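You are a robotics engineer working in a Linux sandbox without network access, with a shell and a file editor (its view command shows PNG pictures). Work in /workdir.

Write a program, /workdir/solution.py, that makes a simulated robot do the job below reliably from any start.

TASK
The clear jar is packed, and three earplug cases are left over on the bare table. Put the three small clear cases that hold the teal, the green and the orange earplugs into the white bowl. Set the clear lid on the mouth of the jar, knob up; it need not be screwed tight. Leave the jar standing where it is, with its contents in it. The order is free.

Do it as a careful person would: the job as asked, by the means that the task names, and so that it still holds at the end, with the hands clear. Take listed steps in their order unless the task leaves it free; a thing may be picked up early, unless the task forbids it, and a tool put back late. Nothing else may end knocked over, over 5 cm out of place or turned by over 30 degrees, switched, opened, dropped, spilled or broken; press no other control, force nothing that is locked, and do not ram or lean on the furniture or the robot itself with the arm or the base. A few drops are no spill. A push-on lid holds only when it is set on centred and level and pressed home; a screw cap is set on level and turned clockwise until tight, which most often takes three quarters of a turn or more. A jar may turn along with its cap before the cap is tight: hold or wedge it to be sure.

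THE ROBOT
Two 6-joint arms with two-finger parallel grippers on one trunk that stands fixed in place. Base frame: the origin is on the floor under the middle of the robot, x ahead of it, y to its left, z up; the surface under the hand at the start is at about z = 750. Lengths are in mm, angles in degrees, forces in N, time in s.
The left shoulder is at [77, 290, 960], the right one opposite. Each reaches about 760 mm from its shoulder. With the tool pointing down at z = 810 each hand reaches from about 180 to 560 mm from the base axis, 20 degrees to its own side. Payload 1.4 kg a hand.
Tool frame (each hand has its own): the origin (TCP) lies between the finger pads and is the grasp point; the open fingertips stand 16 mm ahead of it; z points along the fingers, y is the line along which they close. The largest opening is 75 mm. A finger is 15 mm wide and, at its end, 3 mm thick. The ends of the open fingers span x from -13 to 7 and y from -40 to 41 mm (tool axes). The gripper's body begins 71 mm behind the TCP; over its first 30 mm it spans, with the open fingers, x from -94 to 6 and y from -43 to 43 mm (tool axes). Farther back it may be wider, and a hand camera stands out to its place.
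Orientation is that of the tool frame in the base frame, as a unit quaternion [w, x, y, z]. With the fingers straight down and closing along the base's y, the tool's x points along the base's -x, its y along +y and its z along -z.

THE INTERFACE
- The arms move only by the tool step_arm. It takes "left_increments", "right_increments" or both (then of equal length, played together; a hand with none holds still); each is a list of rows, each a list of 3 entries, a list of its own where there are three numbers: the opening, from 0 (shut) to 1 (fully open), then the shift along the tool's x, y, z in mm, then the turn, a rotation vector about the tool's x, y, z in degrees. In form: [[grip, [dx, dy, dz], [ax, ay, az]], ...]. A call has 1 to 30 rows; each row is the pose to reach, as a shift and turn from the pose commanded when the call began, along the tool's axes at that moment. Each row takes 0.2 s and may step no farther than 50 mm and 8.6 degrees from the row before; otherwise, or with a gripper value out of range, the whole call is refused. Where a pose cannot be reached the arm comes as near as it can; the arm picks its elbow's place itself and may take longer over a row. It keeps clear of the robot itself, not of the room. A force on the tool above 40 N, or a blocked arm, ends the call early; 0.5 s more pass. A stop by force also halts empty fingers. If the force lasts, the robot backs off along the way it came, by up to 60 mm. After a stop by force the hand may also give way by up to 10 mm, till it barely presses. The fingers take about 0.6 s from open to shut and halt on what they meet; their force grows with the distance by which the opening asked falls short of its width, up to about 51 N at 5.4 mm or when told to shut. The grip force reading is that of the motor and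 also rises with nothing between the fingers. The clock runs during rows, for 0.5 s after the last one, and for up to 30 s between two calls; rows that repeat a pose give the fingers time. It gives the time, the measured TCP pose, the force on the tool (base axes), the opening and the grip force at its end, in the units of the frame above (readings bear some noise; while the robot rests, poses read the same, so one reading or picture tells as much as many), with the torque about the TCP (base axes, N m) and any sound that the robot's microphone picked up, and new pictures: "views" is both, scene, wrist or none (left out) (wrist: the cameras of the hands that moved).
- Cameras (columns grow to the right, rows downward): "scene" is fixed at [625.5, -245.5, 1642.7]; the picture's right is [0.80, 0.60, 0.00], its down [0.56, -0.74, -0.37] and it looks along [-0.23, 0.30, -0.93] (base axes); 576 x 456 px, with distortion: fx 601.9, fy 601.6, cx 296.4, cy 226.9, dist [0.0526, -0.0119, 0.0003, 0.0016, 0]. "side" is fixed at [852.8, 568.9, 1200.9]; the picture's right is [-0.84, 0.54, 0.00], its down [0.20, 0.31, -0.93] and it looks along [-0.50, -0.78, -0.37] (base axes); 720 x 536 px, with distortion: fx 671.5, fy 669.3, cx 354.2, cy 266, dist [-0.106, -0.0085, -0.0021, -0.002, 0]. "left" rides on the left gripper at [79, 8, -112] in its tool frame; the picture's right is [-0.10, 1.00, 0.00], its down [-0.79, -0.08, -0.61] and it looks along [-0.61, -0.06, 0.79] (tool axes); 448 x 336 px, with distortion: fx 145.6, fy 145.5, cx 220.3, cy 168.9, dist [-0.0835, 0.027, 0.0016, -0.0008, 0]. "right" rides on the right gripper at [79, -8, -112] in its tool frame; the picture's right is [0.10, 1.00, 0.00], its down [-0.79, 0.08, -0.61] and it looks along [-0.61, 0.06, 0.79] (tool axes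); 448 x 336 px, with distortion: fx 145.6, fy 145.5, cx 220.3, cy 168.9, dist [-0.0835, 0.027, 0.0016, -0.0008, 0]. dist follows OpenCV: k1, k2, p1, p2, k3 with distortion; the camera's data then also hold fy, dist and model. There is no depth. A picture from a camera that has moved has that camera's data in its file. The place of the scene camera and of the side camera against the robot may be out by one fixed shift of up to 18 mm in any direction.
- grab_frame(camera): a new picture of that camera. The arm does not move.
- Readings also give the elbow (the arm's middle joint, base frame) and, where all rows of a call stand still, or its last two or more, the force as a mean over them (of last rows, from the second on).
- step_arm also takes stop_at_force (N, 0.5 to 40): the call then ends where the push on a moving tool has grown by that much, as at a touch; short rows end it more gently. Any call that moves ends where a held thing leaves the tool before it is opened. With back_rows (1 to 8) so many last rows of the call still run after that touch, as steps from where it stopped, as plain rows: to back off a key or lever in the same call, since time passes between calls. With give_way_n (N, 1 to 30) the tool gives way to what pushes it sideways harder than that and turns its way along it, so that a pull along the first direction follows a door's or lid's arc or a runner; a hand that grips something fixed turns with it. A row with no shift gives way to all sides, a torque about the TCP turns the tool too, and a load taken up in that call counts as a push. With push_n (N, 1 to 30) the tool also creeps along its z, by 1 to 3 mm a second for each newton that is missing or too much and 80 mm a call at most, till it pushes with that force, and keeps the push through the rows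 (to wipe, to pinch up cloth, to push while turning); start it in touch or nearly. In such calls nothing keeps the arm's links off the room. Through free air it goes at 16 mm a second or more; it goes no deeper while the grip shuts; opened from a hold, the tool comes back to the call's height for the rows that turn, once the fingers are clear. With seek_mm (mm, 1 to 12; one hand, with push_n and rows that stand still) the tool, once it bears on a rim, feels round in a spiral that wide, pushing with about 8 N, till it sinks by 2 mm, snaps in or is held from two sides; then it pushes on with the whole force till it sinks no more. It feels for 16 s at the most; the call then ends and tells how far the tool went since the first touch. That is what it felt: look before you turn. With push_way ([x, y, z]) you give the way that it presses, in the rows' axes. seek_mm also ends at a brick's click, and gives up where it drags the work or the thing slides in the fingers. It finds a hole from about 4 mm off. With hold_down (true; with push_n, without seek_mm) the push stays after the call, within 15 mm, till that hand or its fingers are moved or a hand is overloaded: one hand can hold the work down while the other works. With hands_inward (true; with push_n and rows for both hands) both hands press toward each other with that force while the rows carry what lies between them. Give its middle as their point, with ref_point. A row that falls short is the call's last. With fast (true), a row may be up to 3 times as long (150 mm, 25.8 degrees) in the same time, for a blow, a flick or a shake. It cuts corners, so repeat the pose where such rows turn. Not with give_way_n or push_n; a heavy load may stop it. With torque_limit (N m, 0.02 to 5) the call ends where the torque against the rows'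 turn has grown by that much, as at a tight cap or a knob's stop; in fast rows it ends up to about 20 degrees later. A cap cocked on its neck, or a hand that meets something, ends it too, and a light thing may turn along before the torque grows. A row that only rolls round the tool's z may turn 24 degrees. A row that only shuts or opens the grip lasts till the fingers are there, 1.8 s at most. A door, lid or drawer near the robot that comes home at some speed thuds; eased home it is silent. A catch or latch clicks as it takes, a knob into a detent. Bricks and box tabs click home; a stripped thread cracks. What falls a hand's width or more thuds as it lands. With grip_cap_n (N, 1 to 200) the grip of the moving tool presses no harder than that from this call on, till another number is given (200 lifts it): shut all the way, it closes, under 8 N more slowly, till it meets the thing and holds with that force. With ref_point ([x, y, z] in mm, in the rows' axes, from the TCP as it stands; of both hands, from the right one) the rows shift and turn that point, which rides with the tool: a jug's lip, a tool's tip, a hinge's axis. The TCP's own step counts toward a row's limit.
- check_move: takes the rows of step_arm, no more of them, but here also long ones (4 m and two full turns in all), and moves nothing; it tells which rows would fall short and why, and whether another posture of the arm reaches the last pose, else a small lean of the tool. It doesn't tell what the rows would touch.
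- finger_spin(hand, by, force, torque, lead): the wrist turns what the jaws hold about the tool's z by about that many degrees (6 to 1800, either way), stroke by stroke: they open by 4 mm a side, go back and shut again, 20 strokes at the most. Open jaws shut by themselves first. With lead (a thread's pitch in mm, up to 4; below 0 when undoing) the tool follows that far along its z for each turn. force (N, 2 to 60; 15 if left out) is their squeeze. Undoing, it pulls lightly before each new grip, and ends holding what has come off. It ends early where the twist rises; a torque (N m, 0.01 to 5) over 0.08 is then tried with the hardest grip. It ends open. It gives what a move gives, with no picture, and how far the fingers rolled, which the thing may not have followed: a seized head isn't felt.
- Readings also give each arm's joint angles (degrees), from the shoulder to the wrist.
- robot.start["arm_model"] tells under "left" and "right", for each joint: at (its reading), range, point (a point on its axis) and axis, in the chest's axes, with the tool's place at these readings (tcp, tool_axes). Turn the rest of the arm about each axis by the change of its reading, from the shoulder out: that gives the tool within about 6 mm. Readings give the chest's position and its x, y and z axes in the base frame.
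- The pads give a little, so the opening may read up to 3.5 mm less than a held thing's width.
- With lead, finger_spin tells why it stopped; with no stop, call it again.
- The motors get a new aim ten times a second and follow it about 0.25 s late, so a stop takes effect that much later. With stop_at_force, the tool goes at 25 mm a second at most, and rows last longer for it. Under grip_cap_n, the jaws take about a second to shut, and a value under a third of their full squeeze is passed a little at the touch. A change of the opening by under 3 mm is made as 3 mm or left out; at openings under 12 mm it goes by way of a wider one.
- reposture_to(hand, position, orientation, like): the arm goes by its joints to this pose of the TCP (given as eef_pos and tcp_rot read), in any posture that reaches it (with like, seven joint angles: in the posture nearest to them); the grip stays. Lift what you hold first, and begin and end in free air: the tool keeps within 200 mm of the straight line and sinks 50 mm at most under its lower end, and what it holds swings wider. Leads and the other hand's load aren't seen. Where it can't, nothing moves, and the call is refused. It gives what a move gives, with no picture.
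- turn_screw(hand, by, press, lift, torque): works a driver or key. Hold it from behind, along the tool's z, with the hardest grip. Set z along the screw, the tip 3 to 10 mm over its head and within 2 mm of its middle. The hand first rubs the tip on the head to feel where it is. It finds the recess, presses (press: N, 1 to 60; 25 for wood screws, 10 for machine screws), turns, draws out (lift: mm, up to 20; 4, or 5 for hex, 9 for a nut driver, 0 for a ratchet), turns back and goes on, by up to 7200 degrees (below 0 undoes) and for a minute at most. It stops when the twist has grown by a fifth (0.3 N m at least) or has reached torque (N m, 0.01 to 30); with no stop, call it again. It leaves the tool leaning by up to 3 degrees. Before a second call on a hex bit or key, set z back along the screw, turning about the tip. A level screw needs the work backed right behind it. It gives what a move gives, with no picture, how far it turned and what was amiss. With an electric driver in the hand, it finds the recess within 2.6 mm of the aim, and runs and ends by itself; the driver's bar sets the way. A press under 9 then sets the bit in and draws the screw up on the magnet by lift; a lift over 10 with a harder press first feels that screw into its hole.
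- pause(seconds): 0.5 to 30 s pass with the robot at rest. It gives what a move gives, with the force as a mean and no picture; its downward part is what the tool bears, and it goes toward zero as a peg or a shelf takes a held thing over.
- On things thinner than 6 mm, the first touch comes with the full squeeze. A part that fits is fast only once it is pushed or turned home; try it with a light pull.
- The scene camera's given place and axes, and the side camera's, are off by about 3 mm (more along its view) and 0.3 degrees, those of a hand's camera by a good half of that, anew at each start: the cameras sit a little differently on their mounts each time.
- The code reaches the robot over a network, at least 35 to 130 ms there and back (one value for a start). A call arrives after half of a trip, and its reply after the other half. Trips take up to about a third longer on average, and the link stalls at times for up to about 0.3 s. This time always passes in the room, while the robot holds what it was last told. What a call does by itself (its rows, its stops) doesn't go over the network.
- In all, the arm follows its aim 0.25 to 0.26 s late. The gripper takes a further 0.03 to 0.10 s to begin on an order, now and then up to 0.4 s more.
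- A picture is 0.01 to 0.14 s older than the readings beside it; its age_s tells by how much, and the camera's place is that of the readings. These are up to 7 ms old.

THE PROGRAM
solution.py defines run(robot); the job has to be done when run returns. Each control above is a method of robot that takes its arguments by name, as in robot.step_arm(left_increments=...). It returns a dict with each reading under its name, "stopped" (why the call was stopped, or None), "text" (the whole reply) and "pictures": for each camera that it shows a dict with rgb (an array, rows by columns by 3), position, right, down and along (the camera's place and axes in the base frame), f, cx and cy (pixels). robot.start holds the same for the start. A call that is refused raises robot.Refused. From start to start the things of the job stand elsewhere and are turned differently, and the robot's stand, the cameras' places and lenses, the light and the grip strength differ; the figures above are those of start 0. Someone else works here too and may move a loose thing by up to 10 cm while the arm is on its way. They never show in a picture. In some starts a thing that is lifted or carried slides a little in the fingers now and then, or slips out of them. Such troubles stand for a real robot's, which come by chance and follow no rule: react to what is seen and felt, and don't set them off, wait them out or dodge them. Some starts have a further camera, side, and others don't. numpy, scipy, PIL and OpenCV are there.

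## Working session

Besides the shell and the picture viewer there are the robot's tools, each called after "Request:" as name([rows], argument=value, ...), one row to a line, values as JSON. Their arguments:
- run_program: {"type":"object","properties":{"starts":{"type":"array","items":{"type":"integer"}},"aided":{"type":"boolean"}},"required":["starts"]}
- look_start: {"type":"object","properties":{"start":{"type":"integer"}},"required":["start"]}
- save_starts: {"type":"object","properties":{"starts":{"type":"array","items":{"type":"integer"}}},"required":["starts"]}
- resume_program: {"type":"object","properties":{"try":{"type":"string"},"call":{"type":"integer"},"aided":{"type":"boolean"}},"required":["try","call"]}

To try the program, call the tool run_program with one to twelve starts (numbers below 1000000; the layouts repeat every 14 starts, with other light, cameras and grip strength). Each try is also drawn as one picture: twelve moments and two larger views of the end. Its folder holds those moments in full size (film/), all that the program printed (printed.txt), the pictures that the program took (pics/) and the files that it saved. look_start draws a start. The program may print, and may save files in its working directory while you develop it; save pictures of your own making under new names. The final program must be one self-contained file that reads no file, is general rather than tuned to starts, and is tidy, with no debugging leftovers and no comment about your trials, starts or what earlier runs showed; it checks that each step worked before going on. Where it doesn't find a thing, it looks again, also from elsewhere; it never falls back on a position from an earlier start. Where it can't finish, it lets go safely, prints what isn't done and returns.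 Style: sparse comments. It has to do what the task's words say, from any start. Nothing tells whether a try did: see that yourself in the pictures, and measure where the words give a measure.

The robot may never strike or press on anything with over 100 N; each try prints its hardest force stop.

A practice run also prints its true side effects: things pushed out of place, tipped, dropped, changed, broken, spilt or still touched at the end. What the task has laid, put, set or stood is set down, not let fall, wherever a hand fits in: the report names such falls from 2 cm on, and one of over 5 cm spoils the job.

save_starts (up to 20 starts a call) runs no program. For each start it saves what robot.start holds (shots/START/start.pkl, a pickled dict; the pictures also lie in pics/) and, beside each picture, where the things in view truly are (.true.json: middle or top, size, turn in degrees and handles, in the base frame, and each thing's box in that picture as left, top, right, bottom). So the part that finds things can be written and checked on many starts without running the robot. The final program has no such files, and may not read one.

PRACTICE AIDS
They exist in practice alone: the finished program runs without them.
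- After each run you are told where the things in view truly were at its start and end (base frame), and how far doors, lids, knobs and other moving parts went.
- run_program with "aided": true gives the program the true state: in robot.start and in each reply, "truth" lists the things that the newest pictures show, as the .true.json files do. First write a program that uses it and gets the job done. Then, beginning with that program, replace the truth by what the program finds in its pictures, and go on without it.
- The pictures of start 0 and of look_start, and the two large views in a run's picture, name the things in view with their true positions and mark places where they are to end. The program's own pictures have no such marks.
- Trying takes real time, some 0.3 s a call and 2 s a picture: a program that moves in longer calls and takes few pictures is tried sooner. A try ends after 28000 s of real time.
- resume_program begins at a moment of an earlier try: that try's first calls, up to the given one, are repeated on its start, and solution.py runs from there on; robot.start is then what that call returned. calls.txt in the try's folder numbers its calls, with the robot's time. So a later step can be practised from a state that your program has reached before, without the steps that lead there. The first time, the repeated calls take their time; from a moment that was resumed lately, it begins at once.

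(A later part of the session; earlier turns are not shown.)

Request:
run_program(starts=[323,324,325,326,327,328,329,330,331,332,333,334])

```text
start 323: the program ran to its end; ended at 373 s after 151 calls; force stops 0; side effects: none; picture: runs/026_start323/film.png
truly, at the start (base frame, mm): earplug case middle [420.0, -72.0, 755.0], turned 170.0 degrees; bowl middle [535.0, -209.0, 773.0], turned -59.0 degrees; earplug case middle [345.0, -104.0, 755.0], turned 170.0 degrees; earplug case middle [307.0, -48.0, 755.0], turned 98.0 degrees; jar lid middle [410.0, 70.0, 772.0], turned 180.0 degrees; knobbed jar middle [578.0, 25.0, 800.0], turned -77.0 degrees; case lid middle [345.0, -104.0, 765.0], turned to -0.0 degrees (shut 0.0, open 170.0); earplug middle [338.0, -104.0, 757.0], turned -97.0 degrees; earplug middle [352.0, -105.0, 757.0], turned 83.0 degrees; case lid middle [307.0, -48.0, 765.0], turned to -0.0 degrees (shut 0.0, open 170.0); earplug middle [309.0, -55.0, 757.0], turned 11.0 degrees; earplug middle [305.0, -41.0, 757.0], turned -169.0 degrees; case lid middle [420.0, -72.0, 765.0], turned to -0.0 degrees (shut 0.0, open 170.0); earplug middle [413.0, -71.0, 757.0], turned -97.0 degrees; earplug middle [427.0, -72.0, 757.0], turned 83.0 degrees; case lid middle [578.0, 25.0, 785.0], turned to -0.0 degrees (shut 0.0, open 170.0)
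truly, at the end (base frame, mm): earplug case middle [559.0, -204.0, 768.0], turned 101.0 degrees; bowl middle [535.0, -209.0, 773.0], turned -58.0 degrees; earplug case middle [523.0, -211.0, 765.0], turned 101.0 degrees; earplug case middle [508.0, -217.0, 780.0], turned 100.0 degrees; jar lid middle [581.0, 22.0, 863.0], turned -175.0 degrees; knobbed jar middle [581.0, 22.0, 800.0], turned -73.0 degrees; case lid middle [506.0, -218.0, 790.0], turned to -0.0 degrees (shut 0.0, open 170.0); earplug middle [509.0, -225.0, 782.0], turned 12.0 degrees; earplug middle [505.0, -212.0, 782.0], turned -168.0 degrees; case lid middle [522.0, -211.0, 775.0], turned to -0.0 degrees (shut 0.0, open 170.0); earplug middle [521.0, -219.0, 767.0], turned 12.0 degrees; earplug middle [518.0, -205.0, 767.0], turned -168.0 degrees; case lid middle [556.0, -205.0, 777.0], turned to -0.0 degrees (shut 0.0, open 170.0); earplug middle [559.0, -214.0, 769.0], turned 10.0 degrees; earplug middle [555.0, -202.0, 769.0], turned -166.0 degrees
truly, parts that move: case lid turns from 0 (shut) to 170 (open) degrees: -0 at the start, -0 to -0 on the way, -0 at the end; case lid turns from 0 (shut) to 170 (open) degrees: -0 at the start, -0 to -0 on the way, -0 at the end; case lid turns from 0 (shut) to 170 (open) degrees: -0 at the start, -0 to -0 on the way, -0 at the end; case lid turns from 0 (shut) to 170 (open) degrees: -0 at the start, -0 to -0 on the way, -0 at the end; case lid turns from 0 (shut) to 170 (open) degrees: -0 at the start, -0 to -0 on the way, -0 at the end; case lid turns from 0 (shut) to 170 (open) degrees: -0 at the start, -0 to -0 on the way, -0 at the end; case lid turns from 0 (shut) to 170 (open) degrees: -0 at the start, -0 to -0 on the way, -0 at the end; case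 lid turns from 0 (shut) to 170 (open) degrees: -0 at the start, -0 to -0 on the way, -0 at the end
Done: the three cases are in the bowl and the lid is on the jar.

start 324: the program ran to its end; ended at 403 s after 163 calls; force stops 0; side effects: none; picture: runs/026_start324/film.png
truly, at the start (base frame, mm): earplug case middle [433.0, 63.0, 755.0], turned -107.0 degrees; bowl middle [699.0, -96.0, 773.0], turned 78.0 degrees; earplug case middle [456.0, -27.0, 755.0], turned 80.0 degrees; earplug case middle [324.0, 80.0, 755.0], turned -1.0 degrees; jar lid middle [460.0, 170.0, 772.0], turned 180.0 degrees; knobbed jar middle [618.0, 105.0, 800.0], turned 28.0 degrees; case lid middle [324.0, 80.0, 765.0], turned to -0.0 degrees (shut 0.0, open 170.0); earplug middle [331.0, 81.0, 757.0], turned 92.0 degrees; earplug middle [317.0, 79.0, 757.0], turned -88.0 degrees; case lid middle [433.0, 63.0, 765.0], turned to -0.0 degrees (shut 0.0, open 170.0); earplug middle [434.0, 70.0, 757.0], turned 166.0 degrees; earplug middle [432.0, 57.0, 757.0], turned -14.0 degrees; case lid middle [456.0, -27.0, 765.0], turned to -0.0 degrees (shut 0.0, open 170.0); earplug middle [456.0, -34.0, 757.0], turned -7.0 degrees; earplug middle [456.0, -20.0, 757.0], turned 173.0 degrees; case lid middle [618.0, 105.0, 785.0], turned to -0.0 degrees (shut 0.0, open 170.0)
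truly, at the end (base frame, mm): earplug case middle [687.0, -103.0, 762.0], turned -62.0 degrees; bowl middle [697.0, -97.0, 773.0], turned 83.0 degrees; earplug case middle [724.0, -81.0, 772.0], turned 120.0 degrees; earplug case middle [723.0, -107.0, 782.0], turned -72.0 degrees; jar lid middle [623.0, 102.0, 863.0], turned 179.0 degrees; knobbed jar middle [623.0, 102.0, 800.0], turned 36.0 degrees; ceiling light switch middle [29.0, -448.0, 1302.0], turned to 6.0 degrees (shut -6.0, open 6.0); wall light switch middle [10.0, -448.0, 1302.0], turned to 6.0 degrees (shut -6.0, open 6.0); shelf light switch middle [-9.0, -448.0, 1302.0], turned to -6.0 degrees (shut -6.0, open 6.0)
truly, parts that move: case lid turns from 0 (shut) to 170 (open) degrees: -0 at the start, -0 to -0 on the way, -0 at the end; case lid turns from 0 (shut) to 170 (open) degrees: -0 at the start, -0 to -0 on the way, -0 at the end; case lid turns from 0 (shut) to 170 (open) degrees: -0 at the start, -0 to -0 on the way, -0 at the end; case lid turns from 0 (shut) to 170 (open) degrees: -0 at the start, -0 to -0 on the way, -0 at the end; ceiling light switch turns from -6 (shut) to 6 (open) degrees: 6 at the start, 6 to 6 on the way, 6 at the end; wall light switch turns from -6 (shut) to 6 (open) degrees: 6 at the start, 6 to 6 on the way, 6 at the end; shelf light switch turns from -6 (shut) to 6 (open) degrees: -6 at the start, -6 to -6 on the way, -6 at the end; case lid turns from 0 (shut) to 170 (open) degrees: -0 at the start, -0 to -0 on the way, -0 at the end
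Done: the three cases are in the bowl and the lid is on the jar.

start 325: the program ran to its end; ended at 366 s after 154 calls; force stops 0; side effects: none; picture: runs/026_start325/film.png
truly, at the start (base frame, mm): earplug case middle [446.0, 13.0, 755.0], turned -127.0 degrees; bowl middle [554.0, -122.0, 773.0], turned -27.0 degrees; earplug case middle [389.0, -81.0, 755.0], turned 13.0 degrees; earplug case middle [313.0, -22.0, 755.0], turned 153.0 degrees; jar lid middle [410.0, 120.0, 772.0], turned 180.0 degrees; knobbed jar middle [542.0, 69.0, 800.0], turned 6.0 degrees; case lid middle [313.0, -22.0, 765.0], turned to -0.0 degrees (shut 0.0, open 170.0); case lid middle [389.0, -81.0, 765.0], turned to -0.0 degrees (shut 0.0, open 170.0); earplug middle [382.0, -83.0, 757.0], turned -74.0 degrees; earplug middle [319.0, -24.0, 757.0], turned 66.0 degrees; earplug middle [307.0, -20.0, 757.0], turned -114.0 degrees; earplug middle [395.0, -79.0, 757.0], turned 106.0 degrees; case lid middle [446.0, 13.0, 765.0], turned to -0.0 degrees (shut 0.0, open 170.0); earplug middle [442.0, 8.0, 757.0], turned -34.0 degrees; earplug middle [449.0, 19.0, 757.0], turned 145.0 degrees; case lid middle [542.0, 69.0, 785.0], turned to -0.0 degrees (shut 0.0, open 170.0)
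truly, at the end (base frame, mm): earplug case middle [546.0, -126.0, 762.0], turned -70.0 degrees; bowl middle [554.0, -122.0, 773.0], turned -27.0 degrees; earplug case middle [581.0, -113.0, 769.0], turned -70.0 degrees; earplug case middle [554.0, -135.0, 780.0], turned 108.0 degrees; jar lid middle [543.0, 68.0, 863.0], turned -178.0 degrees; knobbed jar middle [543.0, 68.0, 800.0], turned 14.0 degrees; case lid middle [554.0, -135.0, 790.0], turned to -0.0 degrees (shut 0.0, open 170.0); earplug middle [557.0, -142.0, 782.0], turned 21.0 degrees; earplug middle [551.0, -130.0, 782.0], turned -159.0 degrees; case lid middle [545.0, -126.0, 772.0], turned to -0.0 degrees (shut 0.0, open 170.0); earplug middle [550.0, -131.0, 764.0], turned 22.0 degrees; earplug middle [545.0, -117.0, 764.0], turned -160.0 degrees; case lid middle [577.0, -114.0, 778.0], turned to -0.0 degrees (shut 0.0, open 170.0); earplug middle [581.0, -122.0, 770.0], turned 21.0 degrees; case lid middle [603.0, 492.0, 769.0], turned to -0.0 degrees (shut 0.0, open 170.0); earplug middle [576.0, -109.0, 770.0], turned -159.0 degrees
truly, parts that move: case lid turns from 0 (shut) to 170 (open) degrees: -0 at the start, -0 to -0 on the way, -0 at the end; case lid turns from 0 (shut) to 170 (open) degrees: -0 at the start, -0 to -0 on the way, -0 at the end; case lid turns from 0 (shut) to 170 (open) degrees: -0 at the start, -0 to -0 on the way, -0 at the end; case lid turns from 0 (shut) to 170 (open) degrees: -0 at the start, -0 to -0 on the way, -0 at the end; case lid turns from 0 (shut) to 170 (open) degrees: -0 at the start, -0 to -0 on the way, -0 at the end; case lid turns from 0 (shut) to 170 (open) degrees: -0 at the start, -0 to -0 on the way, -0 at the end; case lid turns from 0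 (shut) to 170 (open) degrees: -0 at the start, -0 to -0 on the way, -0 at the end; case lid turns from 0 (shut) to 170 (open) degrees: -0 at the start, -0 to -0 on the way, -0 at the end
Done: the three cases are in the bowl and the lid is on the jar.

start 326: the program ran to its end; ended at 369 s after 157 calls; force stops 0; side effects: none; picture: runs/026_start326/film.png
truly, at the start (base frame, mm): earplug case middle [403.0, -27.0, 755.0], turned -34.0 degrees; bowl middle [615.0, -267.0, 773.0], turned -14.0 degrees; earplug case middle [406.0, -158.0, 755.0], turned 98.0 degrees; earplug case middle [308.0, -67.0, 755.0], turned 17.0 degrees; jar lid middle [410.0, 70.0, 772.0], turned 180.0 degrees; knobbed jar middle [566.0, 63.0, 800.0], turned -35.0 degrees; case lid middle [308.0, -67.0, 765.0], turned to -0.0 degrees (shut 0.0, open 170.0); case lid middle [406.0, -158.0, 765.0], turned to -0.0 degrees (shut 0.0, open 170.0); earplug middle [302.0, -70.0, 757.0], turned -70.0 degrees; earplug middle [314.0, -64.0, 757.0], turned 110.0 degrees; earplug middle [408.0, -165.0, 757.0], turned 11.0 degrees; earplug middle [404.0, -152.0, 757.0], turned -169.0 degrees; case lid middle [403.0, -27.0, 765.0], turned to -0.0 degrees (shut 0.0, open 170.0); earplug middle [397.0, -24.0, 757.0], turned -121.0 degrees; earplug middle [409.0, -30.0, 757.0], turned 59.0 degrees; earplug middle [559.0, 66.0, 777.0]
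truly, at the end (base frame, mm): earplug case middle [600.0, -270.0, 765.0], turned -88.0 degrees; bowl middle [616.0, -269.0, 773.0], turned -16.0 degrees; earplug case middle [639.0, -270.0, 767.0], turned 90.0 degrees; earplug case middle [633.0, -270.0, 784.0], turned -88.0 degrees; jar lid middle [570.0, 61.0, 863.0], turned -173.0 degrees; knobbed jar middle [570.0, 61.0, 800.0], turned -29.0 degrees; case lid middle [603.0, 442.0, 769.0], turned to -0.0 degrees (shut 0.0, open 170.0); case lid middle [602.0, -270.0, 775.0], turned to -0.0 degrees (shut 0.0, open 170.0); earplug middle [599.0, -277.0, 768.0], turned 5.0 degrees; earplug middle [598.0, -264.0, 768.0], turned -176.0 degrees; spare case middle [603.0, 442.0, 759.0], turned -96.0 degrees; case lid middle [604.0, 522.0, 769.0], turned to -0.0 degrees (shut 0.0, open 170.0)
truly, parts that move: case lid turns from 0 (shut) to 170 (open) degrees: -0 at the start, -0 to -0 on the way, -0 at the end; case lid turns from 0 (shut) to 170 (open) degrees: -0 at the start, -0 to -0 on the way, -0 at the end; case lid turns from 0 (shut) to 170 (open) degrees: -0 at the start, -0 to -0 on the way, -0 at the end; case lid turns from 0 (shut) to 170 (open) degrees: -0 at the start, -0 to -0 on the way, -0 at the end; case lid turns from 0 (shut) to 170 (open) degrees: -0 at the start, -0 to -0 on the way, -0 at the end; case lid turns from 0 (shut) to 170 (open) degrees: -0 at the start, -0 to -0 on the way, -0 at the end; case lid turns from 0 (shut) to 170 (open) degrees: -0 at the start, -0 to -0 on the way, -0 at the end; case lid turns from 0 (shut) to 170 (open) degrees: -0 at the start, -0 to -0 on the way, -0 at the end
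Done: the three cases are in the bowl and the lid is on the jar.

start 327: the program ran to its end; ended at 361 s after 155 calls; force stops 0; side effects: none; picture: runs/026_start327/film.png
truly, at the start (base frame, mm): earplug case middle [360.0, -28.0, 755.0], turned 21.0 degrees; bowl middle [510.0, -187.0, 773.0], turned -110.0 degrees; earplug case middle [318.0, -110.0, 755.0], turned -134.0 degrees; earplug case middle [250.0, -30.0, 755.0], turned 104.0 degrees; jar lid middle [360.0, 70.0, 772.0], turned 180.0 degrees; knobbed jar middle [529.0, 30.0, 800.0], turned 60.0 degrees; case lid middle [318.0, -110.0, 765.0], turned to -0.0 degrees (shut 0.0, open 170.0); earplug middle [314.0, -115.0, 757.0], turned -41.0 degrees; earplug middle [322.0, -105.0, 757.0], turned 139.0 degrees; case lid middle [250.0, -30.0, 765.0], turned to -0.0 degrees (shut 0.0, open 170.0); case lid middle [360.0, -28.0, 765.0], turned to -0.0 degrees (shut 0.0, open 170.0); earplug middle [252.0, -36.0, 757.0], turned 17.0 degrees; earplug middle [354.0, -32.0, 757.0], turned -66.0 degrees; earplug middle [366.0, -25.0, 757.0], turned 114.0 degrees; earplug middle [248.0, -24.0, 757.0], turned -163.0 degrees; earplug middle [526.0, 23.0, 777.0]
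truly, at the end (base frame, mm): earplug case middle [499.0, -191.0, 762.0], turned -71.0 degrees; bowl middle [510.0, -187.0, 773.0], turned -110.0 degrees; earplug case middle [537.0, -182.0, 768.0], turned -76.0 degrees; earplug case middle [499.0, -202.0, 780.0], turned 103.0 degrees; jar lid middle [536.0, 27.0, 863.0], turned -172.0 degrees; knobbed jar middle [536.0, 27.0, 800.0], turned 64.0 degrees; case lid middle [499.0, -202.0, 790.0], turned to -0.0 degrees (shut 0.0, open 170.0); earplug middle [501.0, -208.0, 782.0], turned 17.0 degrees; earplug middle [497.0, -196.0, 782.0], turned -163.0 degrees; case lid middle [499.0, -191.0, 772.0], turned to -0.0 degrees (shut 0.0, open 170.0); earplug middle [498.0, -196.0, 764.0], turned 20.0 degrees; earplug middle [493.0, -183.0, 764.0], turned -160.0 degrees; case lid middle [533.0, -183.0, 778.0], turned to -0.0 degrees (shut 0.0, open 170.0); earplug middle [535.0, -189.0, 769.0], turned 15.0 degrees; earplug middle [532.0, -176.0, 769.0], turned -164.0 degrees; sorting tray middle [580.0, 480.0, 761.0], turned -88.0 degrees
truly, parts that move: case lid turns from 0 (shut) to 170 (open) degrees: -0 at the start, -0 to -0 on the way, -0 at the end; case lid turns from 0 (shut) to 170 (open) degrees: -0 at the start, -0 to -0 on the way, -0 at the end; case lid turns from 0 (shut) to 170 (open) degrees: -0 at the start, -0 to -0 on the way, -0 at the end; case lid turns from 0 (shut) to 170 (open) degrees: -0 at the start, -0 to -0 on the way, -0 at the end; case lid turns from 0 (shut) to 170 (open) degrees: -0 at the start, -0 to -0 on the way, -0 at the end; case lid turns from 0 (shut) to 170 (open) degrees: -0 at the start, -0 to -0 on the way, -0 at the end; case lid turns from 0 (shut) to 170 (open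) degrees: -0 at the start, -0 to -0 on the way, -0 at the end; case lid turns from 0 (shut) to 170 (open) degrees: -0 at the start, -0 to -0 on the way, -0 at the end
Done: the three cases are in the bowl and the lid is on the jar.

start 328: the program ran to its end; ended at 356 s after 150 calls; force stops 0; side effects: none; picture: runs/026_start328/film.png
truly, at the start (base frame, mm): earplug case middle [433.0, 13.0, 755.0], turned -150.0 degrees; bowl middle [532.0, -135.0, 773.0], turned 150.0 degrees; earplug case middle [404.0, -58.0, 755.0], turned 108.0 degrees; earplug case middle [303.0, 4.0, 755.0], turned 160.0 degrees; jar lid middle [410.0, 120.0, 772.0], turned 180.0 degrees; knobbed jar middle [566.0, 39.0, 800.0], turned -97.0 degrees; case lid middle [303.0, 4.0, 765.0], turned to -0.0 degrees (shut 0.0, open 170.0); earplug middle [296.0, 5.0, 757.0], turned -107.0 degrees; earplug middle [310.0, 2.0, 757.0], turned 73.0 degrees; case lid middle [404.0, -58.0, 765.0], turned to -0.0 degrees (shut 0.0, open 170.0); earplug middle [407.0, -64.0, 757.0], turned 22.0 degrees; earplug middle [401.0, -52.0, 757.0], turned -159.0 degrees; case lid middle [433.0, 13.0, 765.0], turned to -0.0 degrees (shut 0.0, open 170.0); earplug middle [428.0, 9.0, 757.0], turned -57.0 degrees; earplug middle [439.0, 17.0, 757.0], turned 123.0 degrees; case lid middle [566.0, 39.0, 785.0], turned to -0.0 degrees (shut 0.0, open 170.0)
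truly, at the end (base frame, mm): earplug case middle [518.0, -140.0, 767.0], turned -72.0 degrees; bowl middle [532.0, -135.0, 773.0], turned 150.0 degrees; earplug case middle [553.0, -129.0, 767.0], turned 108.0 degrees; earplug case middle [513.0, -144.0, 785.0], turned 108.0 degrees; jar lid middle [574.0, 36.0, 863.0], turned -178.0 degrees; knobbed jar middle [574.0, 36.0, 800.0], turned -99.0 degrees; case lid middle [513.0, -143.0, 795.0], turned to -0.0 degrees (shut 0.0, open 170.0); earplug middle [515.0, -149.0, 787.0], turned 20.0 degrees; earplug middle [510.0, -136.0, 787.0], turned -160.0 degrees; case lid middle [518.0, -140.0, 777.0], turned to -0.0 degrees (shut 0.0, open 170.0); earplug middle [519.0, -146.0, 769.0], turned 19.0 degrees; earplug middle [514.0, -135.0, 769.0], turned -155.0 degrees; case lid middle [551.0, -130.0, 777.0], turned to -0.0 degrees (shut 0.0, open 170.0); earplug middle [555.0, -137.0, 769.0], turned 22.0 degrees; earplug middle [550.0, -125.0, 768.0], turned -157.0 degrees; case lid middle [603.0, 492.0, 769.0], turned to -0.0 degrees (shut 0.0, open 170.0)
truly, parts that move: case lid turns from 0 (shut) to 170 (open) degrees: -0 at the start, -0 to -0 on the way, -0 at the end; case lid turns from 0 (shut) to 170 (open) degrees: -0 at the start, -0 to -0 on the way, -0 at the end; case lid turns from 0 (shut) to 170 (open) degrees: -0 at the start, -0 to -0 on the way, -0 at the end; case lid turns from 0 (shut) to 170 (open) degrees: -0 at the start, -0 to -0 on the way, -0 at the end; case lid turns from 0 (shut) to 170 (open) degrees: -0 at the start, -0 to -0 on the way, -0 at the end; case lid turns from 0 (shut) to 170 (open) degrees: -0 at the start, -0 to -0 on the way, -0 at the end; case lid turns from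 0 (shut) to 170 (open) degrees: -0 at the start, -0 to -0 on the way, -0 at the end; case lid turns from 0 (shut) to 170 (open) degrees: -0 at the start, -0 to -0 on the way, -0 at the end
Done: the three cases are in the bowl and the lid is on the jar.

start 329: the program ran to its end; ended at 376 s after 156 calls; force stops 0; side effects: none; picture: runs/026_start329/film.png
truly, at the start (base frame, mm): earplug case middle [442.0, 2.0, 755.0], turned 45.0 degrees; bowl middle [646.0, -168.0, 773.0], turned -160.0 degrees; earplug case middle [403.0, -56.0, 755.0], turned 78.0 degrees; earplug case middle [293.0, 16.0, 755.0], turned 117.0 degrees; jar lid middle [410.0, 120.0, 772.0], turned 180.0 degrees; knobbed jar middle [578.0, 85.0, 800.0], turned -178.0 degrees; case lid middle [293.0, 16.0, 765.0], turned to -0.0 degrees (shut 0.0, open 170.0); earplug middle [289.0, 22.0, 757.0], turned -150.0 degrees; earplug middle [297.0, 10.0, 757.0], turned 30.0 degrees; case lid middle [403.0, -56.0, 765.0], turned to -0.0 degrees (shut 0.0, open 170.0); earplug middle [402.0, -63.0, 757.0], turned -9.0 degrees; earplug middle [404.0, -49.0, 757.0], turned 171.0 degrees; case lid middle [442.0, 2.0, 765.0], turned to -0.0 degrees (shut 0.0, open 170.0); earplug middle [438.0, -4.0, 757.0], turned -42.0 degrees; earplug middle [446.0, 7.0, 757.0], turned 138.0 degrees; earplug middle [571.0, 84.0, 777.0]
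truly, at the end (base frame, mm): earplug case middle [670.0, -163.0, 768.0], turned 104.0 degrees; bowl middle [646.0, -168.0, 773.0], turned -160.0 degrees; earplug case middle [634.0, -171.0, 765.0], turned 104.0 degrees; earplug case middle [668.0, -173.0, 785.0], turned 100.0 degrees; jar lid middle [585.0, 81.0, 863.0], turned -176.0 degrees; knobbed jar middle [585.0, 81.0, 800.0], turned -165.0 degrees
truly, parts that move: case lid turns from 0 (shut) to 170 (open) degrees: -0 at the start, -0 to -0 on the way, -0 at the end; case lid turns from 0 (shut) to 170 (open) degrees: -0 at the start, -0 to -0 on the way, -0 at the end; case lid turns from 0 (shut) to 170 (open) degrees: -0 at the start, -0 to -0 on the way, -0 at the end; case lid turns from 0 (shut) to 170 (open) degrees: -0 at the start, -0 to -0 on the way, -0 at the end; case lid turns from 0 (shut) to 170 (open) degrees: -0 at the start, -0 to -0 on the way, -0 at the end; case lid turns from 0 (shut) to 170 (open) degrees: -0 at the start, -0 to -0 on the way, -0 at the end; case lid turns from 0 (shut) to 170 (open) degrees: -0 at the start, -0 to -0 on the way, -0 at the end; case lid turns from 0 (shut) to 170 (open) degrees: -0 at the start, -0 to -0 on the way, -0 at the end
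Done: the three cases are in the bowl and the lid is on the jar.

start 330: the program ran to its end; ended at 381 s after 158 calls; force stops 0; side effects: none; picture: runs/026_start330/film.png
truly, at the start (base frame, mm): earplug case middle [447.0, 79.0, 755.0], turned 120.0 degrees; bowl middle [553.0, -31.0, 773.0], turned -178.0 degrees; earplug case middle [435.0, -33.0, 755.0], turned -115.0 degrees; earplug case middle [318.0, 46.0, 755.0], turned 163.0 degrees; jar lid middle [410.0, 170.0, 772.0], turned 180.0 degrees; knobbed jar middle [579.0, 150.0, 800.0], turned 95.0 degrees; case lid middle [318.0, 46.0, 765.0], turned to -0.0 degrees (shut 0.0, open 170.0); earplug middle [311.0, 47.0, 757.0], turned -104.0 degrees; earplug middle [325.0, 45.0, 757.0], turned 76.0 degrees; case lid middle [447.0, 79.0, 765.0], turned to -0.0 degrees (shut 0.0, open 170.0); earplug middle [443.0, 84.0, 757.0], turned -147.0 degrees; earplug middle [452.0, 73.0, 757.0], turned 33.0 degrees; case lid middle [435.0, -33.0, 765.0], turned to -0.0 degrees (shut 0.0, open 170.0); earplug middle [433.0, -40.0, 757.0], turned -22.0 degrees; earplug middle [437.0, -27.0, 757.0], turned 158.0 degrees; case lid middle [579.0, 150.0, 785.0], turned to -0.0 degrees (shut 0.0, open 170.0)
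truly, at the end (base frame, mm): earplug case middle [543.0, -36.0, 762.0], turned 118.0 degrees; bowl middle [553.0, -31.0, 773.0], turned -178.0 degrees; earplug case middle [579.0, -19.0, 769.0], turned -64.0 degrees; earplug case middle [542.0, -51.0, 780.0], turned 113.0 degrees; jar lid middle [583.0, 148.0, 863.0], turned -176.0 degrees; knobbed jar middle [583.0, 148.0, 800.0], turned 93.0 degrees; case lid middle [543.0, -51.0, 790.0], turned to -0.0 degrees (shut 0.0, open 170.0); earplug middle [545.0, -56.0, 782.0], turned 25.0 degrees; earplug middle [539.0, -44.0, 782.0], turned -155.0 degrees
truly, parts that move: case lid turns from 0 (shut) to 170 (open) degrees: -0 at the start, -0 to -0 on the way, -0 at the end; case lid turns from 0 (shut) to 170 (open) degrees: -0 at the start, -0 to -0 on the way, -0 at the end; case lid turns from 0 (shut) to 170 (open) degrees: -0 at the start, -0 to -0 on the way, -0 at the end; case lid turns from 0 (shut) to 170 (open) degrees: -0 at the start, -0 to -0 on the way, -0 at the end; case lid turns from 0 (shut) to 170 (open) degrees: -0 at the start, -0 to -0 on the way, -0 at the end; case lid turns from 0 (shut) to 170 (open) degrees: -0 at the start, -0 to -0 on the way, -0 at the end; case lid turns from 0 (shut) to 170 (open) degrees: -0 at the start, -0 to -0 on the way, -0 at the end; case lid turns from 0 (shut) to 170 (open) degrees: -0 at the start, -0 to -0 on the way, -0 at the end
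Done: the three cases are in the bowl and the lid is on the jar.

start 331: the program ran to its end; ended at 367 s after 153 calls; force stops 0; side effects: none; picture: runs/026_start331/film.png
truly, at the start (base frame, mm): earplug case middle [349.0, 77.0, 755.0], turned -4.0 degrees; bowl middle [532.0, -106.0, 773.0], turned 118.0 degrees; earplug case middle [323.0, -14.0, 755.0], turned -165.0 degrees; earplug case middle [263.0, 45.0, 755.0], turned 3.0 degrees; jar lid middle [360.0, 170.0, 772.0], turned 180.0 degrees; knobbed jar middle [527.0, 145.0, 800.0], turned -87.0 degrees; case lid middle [323.0, -14.0, 765.0], turned to -0.0 degrees (shut 0.0, open 170.0); earplug middle [317.0, -17.0, 757.0], turned -72.0 degrees; earplug middle [329.0, -12.0, 757.0], turned 108.0 degrees; case lid middle [263.0, 45.0, 765.0], turned to -0.0 degrees (shut 0.0, open 170.0); case lid middle [349.0, 77.0, 765.0], turned to -0.0 degrees (shut 0.0, open 170.0); earplug middle [270.0, 46.0, 757.0], turned 96.0 degrees; earplug middle [256.0, 44.0, 757.0], turned -84.0 degrees; earplug middle [342.0, 76.0, 757.0], turned -91.0 degrees; earplug middle [356.0, 77.0, 757.0], turned 90.0 degrees; case lid middle [527.0, 145.0, 785.0], turned to -0.0 degrees (shut 0.0, open 170.0)
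truly, at the end (base frame, mm): earplug case middle [514.0, -115.0, 773.0], turned -69.0 degrees; bowl middle [532.0, -105.0, 773.0], turned 118.0 degrees; earplug case middle [548.0, -100.0, 765.0], turned 110.0 degrees; earplug case middle [536.0, -81.0, 778.0], turned -91.0 degrees; jar lid middle [542.0, 144.0, 863.0], turned -175.0 degrees; knobbed jar middle [542.0, 144.0, 800.0], turned -79.0 degrees; case lid middle [512.0, -116.0, 783.0], turned to -0.0 degrees (shut 0.0, open 170.0); earplug middle [514.0, -121.0, 775.0], turned 26.0 degrees; earplug middle [508.0, -109.0, 774.0], turned -155.0 degrees; earplug middle [532.0, -81.0, 779.0], turned 15.0 degrees; case lid middle [532.0, -74.0, 784.0], turned to -0.0 degrees (shut 0.0, open 170.0); case lid middle [546.0, -101.0, 775.0], turned to -0.0 degrees (shut 0.0, open 170.0); earplug middle [548.0, -108.0, 767.0], turned 22.0 degrees; earplug middle [543.0, -96.0, 767.0], turned -157.0 degrees; earplug middle [533.0, -73.0, 771.0], turned -163.0 degrees; earplug middle [538.0, 148.0, 777.0]
truly, parts that move: case lid turns from 0 (shut) to 170 (open) degrees: -0 at the start, -0 to -0 on the way, -0 at the end; case lid turns from 0 (shut) to 170 (open) degrees: -0 at the start, -0 to -0 on the way, -0 at the end; case lid turns from 0 (shut) to 170 (open) degrees: -0 at the start, -0 to -0 on the way, -0 at the end; case lid turns from 0 (shut) to 170 (open) degrees: -0 at the start, -0 to -0 on the way, -0 at the end; case lid turns from 0 (shut) to 170 (open) degrees: -0 at the start, -0 to -0 on the way, -0 at the end; case lid turns from 0 (shut) to 170 (open) degrees: -0 at the start, -0 to -0 on the way, -0 at the end; case lid turns from 0 (shut) to 170 (open) degrees: -0 at the start, -0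 to -0 on the way, -0 at the end; case lid turns from 0 (shut) to 170 (open) degrees: -0 at the start, -0 to -0 on the way, -0 at the end
Done: the three cases are in the bowl and the lid is on the jar.

start 332: the program ran to its end; ended at 387 s after 158 calls; force stops 0; side effects: none; picture: runs/026_start332/film.png
truly, at the start (base frame, mm): earplug case middle [382.0, 102.0, 755.0], turned 88.0 degrees; bowl middle [603.0, -133.0, 773.0], turned 93.0 degrees; earplug case middle [409.0, -27.0, 755.0], turned 141.0 degrees; earplug case middle [333.0, 45.0, 755.0], turned -153.0 degrees; jar lid middle [460.0, 170.0, 772.0], turned 180.0 degrees; knobbed jar middle [612.0, 197.0, 800.0], turned -121.0 degrees; case lid middle [382.0, 102.0, 765.0], turned to -0.0 degrees (shut 0.0, open 170.0); earplug middle [382.0, 108.0, 757.0], turned -179.0 degrees; case lid middle [333.0, 45.0, 765.0], turned to -0.0 degrees (shut 0.0, open 170.0); earplug middle [383.0, 95.0, 757.0], turned 1.0 degrees; earplug middle [327.0, 41.0, 757.0], turned -60.0 degrees; earplug middle [339.0, 49.0, 757.0], turned 120.0 degrees; case lid middle [409.0, -27.0, 765.0], turned to -0.0 degrees (shut 0.0, open 170.0); earplug middle [403.0, -24.0, 757.0], turned -126.0 degrees; earplug middle [415.0, -31.0, 757.0], turned 55.0 degrees; case lid middle [612.0, 197.0, 785.0], turned to -0.0 degrees (shut 0.0, open 170.0)
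truly, at the end (base frame, mm): earplug case middle [583.0, -141.0, 767.0], turned 111.0 degrees; bowl middle [603.0, -133.0, 773.0], turned 93.0 degrees; earplug case middle [623.0, -127.0, 767.0], turned 107.0 degrees; earplug case middle [618.0, -131.0, 783.0], turned 108.0 degrees; jar lid middle [620.0, 191.0, 863.0], turned -173.0 degrees; knobbed jar middle [620.0, 191.0, 800.0], turned -125.0 degrees; ceiling light switch middle [29.0, -448.0, 1302.0], turned to 6.0 degrees (shut -6.0, open 6.0); wall light switch middle [10.0, -448.0, 1302.0], turned to 6.0 degrees (shut -6.0, open 6.0); shelf light switch middle [-9.0, -448.0, 1302.0], turned to -6.0 degrees (shut -6.0, open 6.0); case lid middle [586.0, -140.0, 776.0], turned to -0.0 degrees (shut 0.0, open 170.0); earplug middle [590.0, -148.0, 768.0], turned 23.0 degrees; earplug middle [585.0, -136.0, 768.0], turned -158.0 degrees
truly, parts that move: case lid turns from 0 (shut) to 170 (open) degrees: -0 at the start, -0 to -0 on the way, -0 at the end; case lid turns from 0 (shut) to 170 (open) degrees: -0 at the start, -0 to -0 on the way, -0 at the end; case lid turns from 0 (shut) to 170 (open) degrees: -0 at the start, -0 to -0 on the way, -0 at the end; case lid turns from 0 (shut) to 170 (open) degrees: -0 at the start, -0 to -0 on the way, -0 at the end; ceiling light switch turns from -6 (shut) to 6 (open) degrees: 6 at the start, 6 to 6 on the way, 6 at the end; case lid turns from 0 (shut) to 170 (open) degrees: -0 at the start, -0 to -0 on the way, -0 at the end; case lid turns from 0 (shut) to 170 (open) degrees: -0 at the start, -0 to -0 on the way, -0 at the end; case lid turns from 0 (shut) to 170 (open) degrees: -0 at the start, -0 to -0 on the way, -0 at the end
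Done: the three cases are in the bowl and the lid is on the jar.

start 333: the program ran to its end; ended at 380 s after 152 calls; force stops 0; side effects: none; picture: runs/026_start333/film.png
truly, at the start (base frame, mm): earplug case middle [451.0, -26.0, 755.0], turned -133.0 degrees; bowl middle [669.0, -140.0, 773.0], turned -169.0 degrees; earplug case middle [419.0, -114.0, 755.0], turned -142.0 degrees; earplug case middle [294.0, 19.0, 755.0], turned -118.0 degrees; jar lid middle [410.0, 70.0, 772.0], turned 180.0 degrees; knobbed jar middle [578.0, 96.0, 800.0], turned 173.0 degrees; case lid middle [294.0, 19.0, 765.0], turned to -0.0 degrees (shut 0.0, open 170.0); earplug middle [296.0, 25.0, 757.0], turned 155.0 degrees; earplug middle [291.0, 12.0, 757.0], turned -25.0 degrees; case lid middle [419.0, -114.0, 765.0], turned to -0.0 degrees (shut 0.0, open 170.0); earplug middle [414.0, -119.0, 757.0], turned -49.0 degrees; earplug middle [424.0, -109.0, 757.0], turned 131.0 degrees; case lid middle [451.0, -26.0, 765.0], turned to -0.0 degrees (shut 0.0, open 170.0); earplug middle [447.0, -31.0, 757.0], turned -40.0 degrees; earplug middle [455.0, -20.0, 757.0], turned 140.0 degrees; earplug middle [570.0, 95.0, 777.0]
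truly, at the end (base frame, mm): earplug case middle [693.0, -135.0, 768.0], turned -74.0 degrees; bowl middle [668.0, -140.0, 773.0], turned -167.0 degrees; earplug case middle [660.0, -148.0, 770.0], turned -74.0 degrees; earplug case middle [643.0, -150.0, 780.0], turned -69.0 degrees; jar lid middle [587.0, 95.0, 863.0], turned -167.0 degrees; knobbed jar middle [587.0, 95.0, 800.0], turned 179.0 degrees; case lid middle [603.0, 442.0, 769.0], turned to -0.0 degrees (shut 0.0, open 170.0); spare case middle [603.0, 442.0, 759.0], turned -96.0 degrees
truly, parts that move: case lid turns from 0 (shut) to 170 (open) degrees: -0 at the start, -0 to -0 on the way, -0 at the end; case lid turns from 0 (shut) to 170 (open) degrees: -0 at the start, -0 to -0 on the way, -0 at the end; case lid turns from 0 (shut) to 170 (open) degrees: -0 at the start, -0 to -0 on the way, -0 at the end; case lid turns from 0 (shut) to 170 (open) degrees: -0 at the start, -0 to -0 on the way, -0 at the end; case lid turns from 0 (shut) to 170 (open) degrees: -0 at the start, -0 to -0 on the way, -0 at the end; case lid turns from 0 (shut) to 170 (open) degrees: -0 at the start, -0 to -0 on the way, -0 at the end; case lid turns from 0 (shut) to 170 (open) degrees: -0 at the start, -0 to -0 on the way, -0 at the end; case lid turns from 0 (shut) to 170 (open) degrees: -0 at the start, -0 to -0 on the way, -0 at the end
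Done: the three cases are in the bowl and the lid is on the jar.

start 334: the program ran to its end; ended at 363 s after 152 calls; force stops 0; side effects: none; picture: runs/026_start334/film.png
truly, at the start (base frame, mm): earplug case middle [450.0, 27.0, 755.0], turned 138.0 degrees; bowl middle [570.0, -201.0, 773.0], turned -112.0 degrees; earplug case middle [410.0, -60.0, 755.0], turned -85.0 degrees; earplug case middle [324.0, 5.0, 755.0], turned 90.0 degrees; jar lid middle [410.0, 120.0, 772.0], turned 180.0 degrees; knobbed jar middle [575.0, 81.0, 800.0], turned -102.0 degrees; case lid middle [410.0, -60.0, 765.0], turned to -0.0 degrees (shut 0.0, open 170.0); case lid middle [324.0, 5.0, 765.0], turned to -0.0 degrees (shut 0.0, open 170.0); earplug middle [411.0, -67.0, 757.0], turned 8.0 degrees; earplug middle [323.0, 12.0, 757.0], turned -177.0 degrees; earplug middle [409.0, -53.0, 757.0], turned -172.0 degrees; earplug middle [325.0, -2.0, 757.0], turned 3.0 degrees; case lid middle [450.0, 27.0, 765.0], turned to -0.0 degrees (shut 0.0, open 170.0); earplug middle [445.0, 31.0, 757.0], turned -129.0 degrees; earplug middle [456.0, 23.0, 757.0], turned 51.0 degrees; case lid middle [575.0, 81.0, 785.0], turned to -0.0 degrees (shut 0.0, open 170.0)
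truly, at the end (base frame, mm): earplug case middle [558.0, -205.0, 764.0], turned 104.0 degrees; bowl middle [570.0, -201.0, 773.0], turned -112.0 degrees; earplug case middle [597.0, -196.0, 768.0], turned -77.0 degrees; earplug case middle [552.0, -208.0, 783.0], turned 99.0 degrees; jar lid middle [579.0, 80.0, 863.0], turned -176.0 degrees; knobbed jar middle [579.0, 80.0, 800.0], turned -94.0 degrees; case lid middle [553.0, -207.0, 793.0], turned to -0.0 degrees (shut 0.0, open 170.0); earplug middle [553.0, -212.0, 785.0], turned 11.0 degrees; earplug middle [550.0, -199.0, 784.0], turned -170.0 degrees; case lid middle [559.0, -204.0, 774.0], turned to -0.0 degrees (shut 0.0, open 170.0); earplug middle [563.0, -210.0, 766.0], turned 14.0 degrees; earplug middle [558.0, -198.0, 766.0], turned -164.0 degrees; case lid middle [593.0, -197.0, 778.0], turned to -0.0 degrees (shut 0.0, open 170.0); earplug middle [596.0, -205.0, 769.0], turned 18.0 degrees; earplug middle [592.0, -191.0, 769.0], turned -162.0 degrees
truly, parts that move: case lid turns from 0 (shut) to 170 (open) degrees: -0 at the start, -0 to -0 on the way, -0 at the end; case lid turns from 0 (shut) to 170 (open) degrees: -0 at the start, -0 to -0 on the way, -0 at the end; case lid turns from 0 (shut) to 170 (open) degrees: -0 at the start, -0 to -0 on the way, -0 at the end; case lid turns from 0 (shut) to 170 (open) degrees: -0 at the start, -0 to -0 on the way, -0 at the end; case lid turns from 0 (shut) to 170 (open) degrees: -0 at the start, -0 to -0 on the way, -0 at the end; case lid turns from 0 (shut) to 170 (open) degrees: -0 at the start, -0 to -0 on the way, -0 at the end; case lid turns from 0 (shut) to 170 (open) degrees: -0 at the start, -0 to -0 on the way, -0 at the end; case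 lid turns from 0 (shut) to 170 (open) degrees: -0 at the start, -0 to -0 on the way, -0 at the end
Done: the three cases are in the bowl and the lid is on the jar.
```

View /workdir/runs/026_start331/film.png

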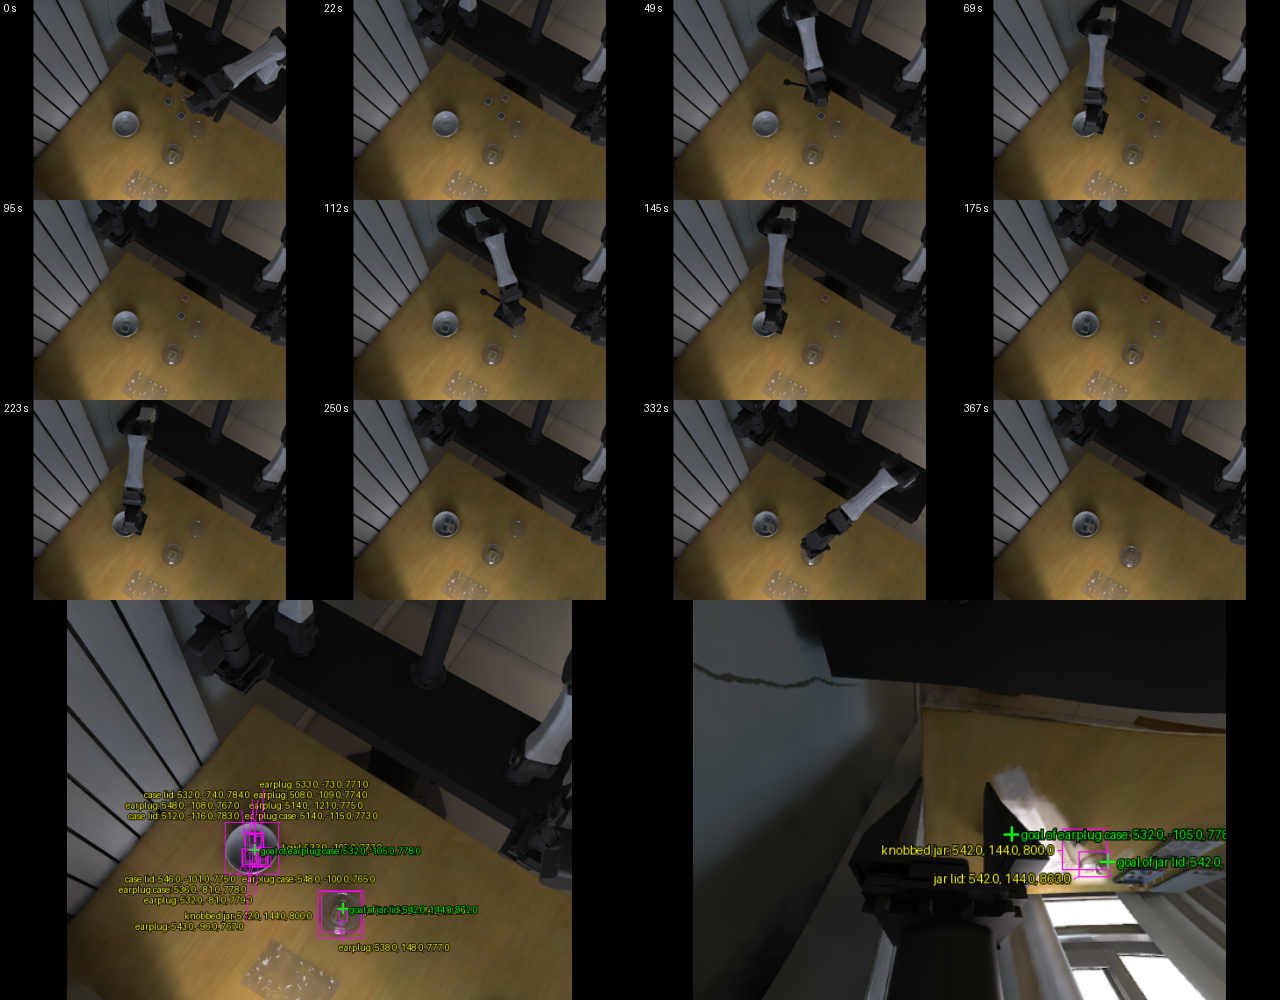

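```bash
cd /workdir && ls runs/026_start331 runs/026_start331/film && cat runs/026*/printed.txt | sort | uniq -c; cp solution.py old/solution_026.py
```

```text
runs/026_start331:
calls.txt
film
film.png
pics
printed.txt
solution.py

runs/026_start331/film:
00_0s.png
01_22s.png
02_49s.png
03_69s.png
04_95s.png
05_112s.png
06_145s.png
07_175s.png
08_223s.png
09_250s.png
10_332s.png
11_367s.png
     12 Done: the three cases are in the bowl and the lid is on the jar.
```

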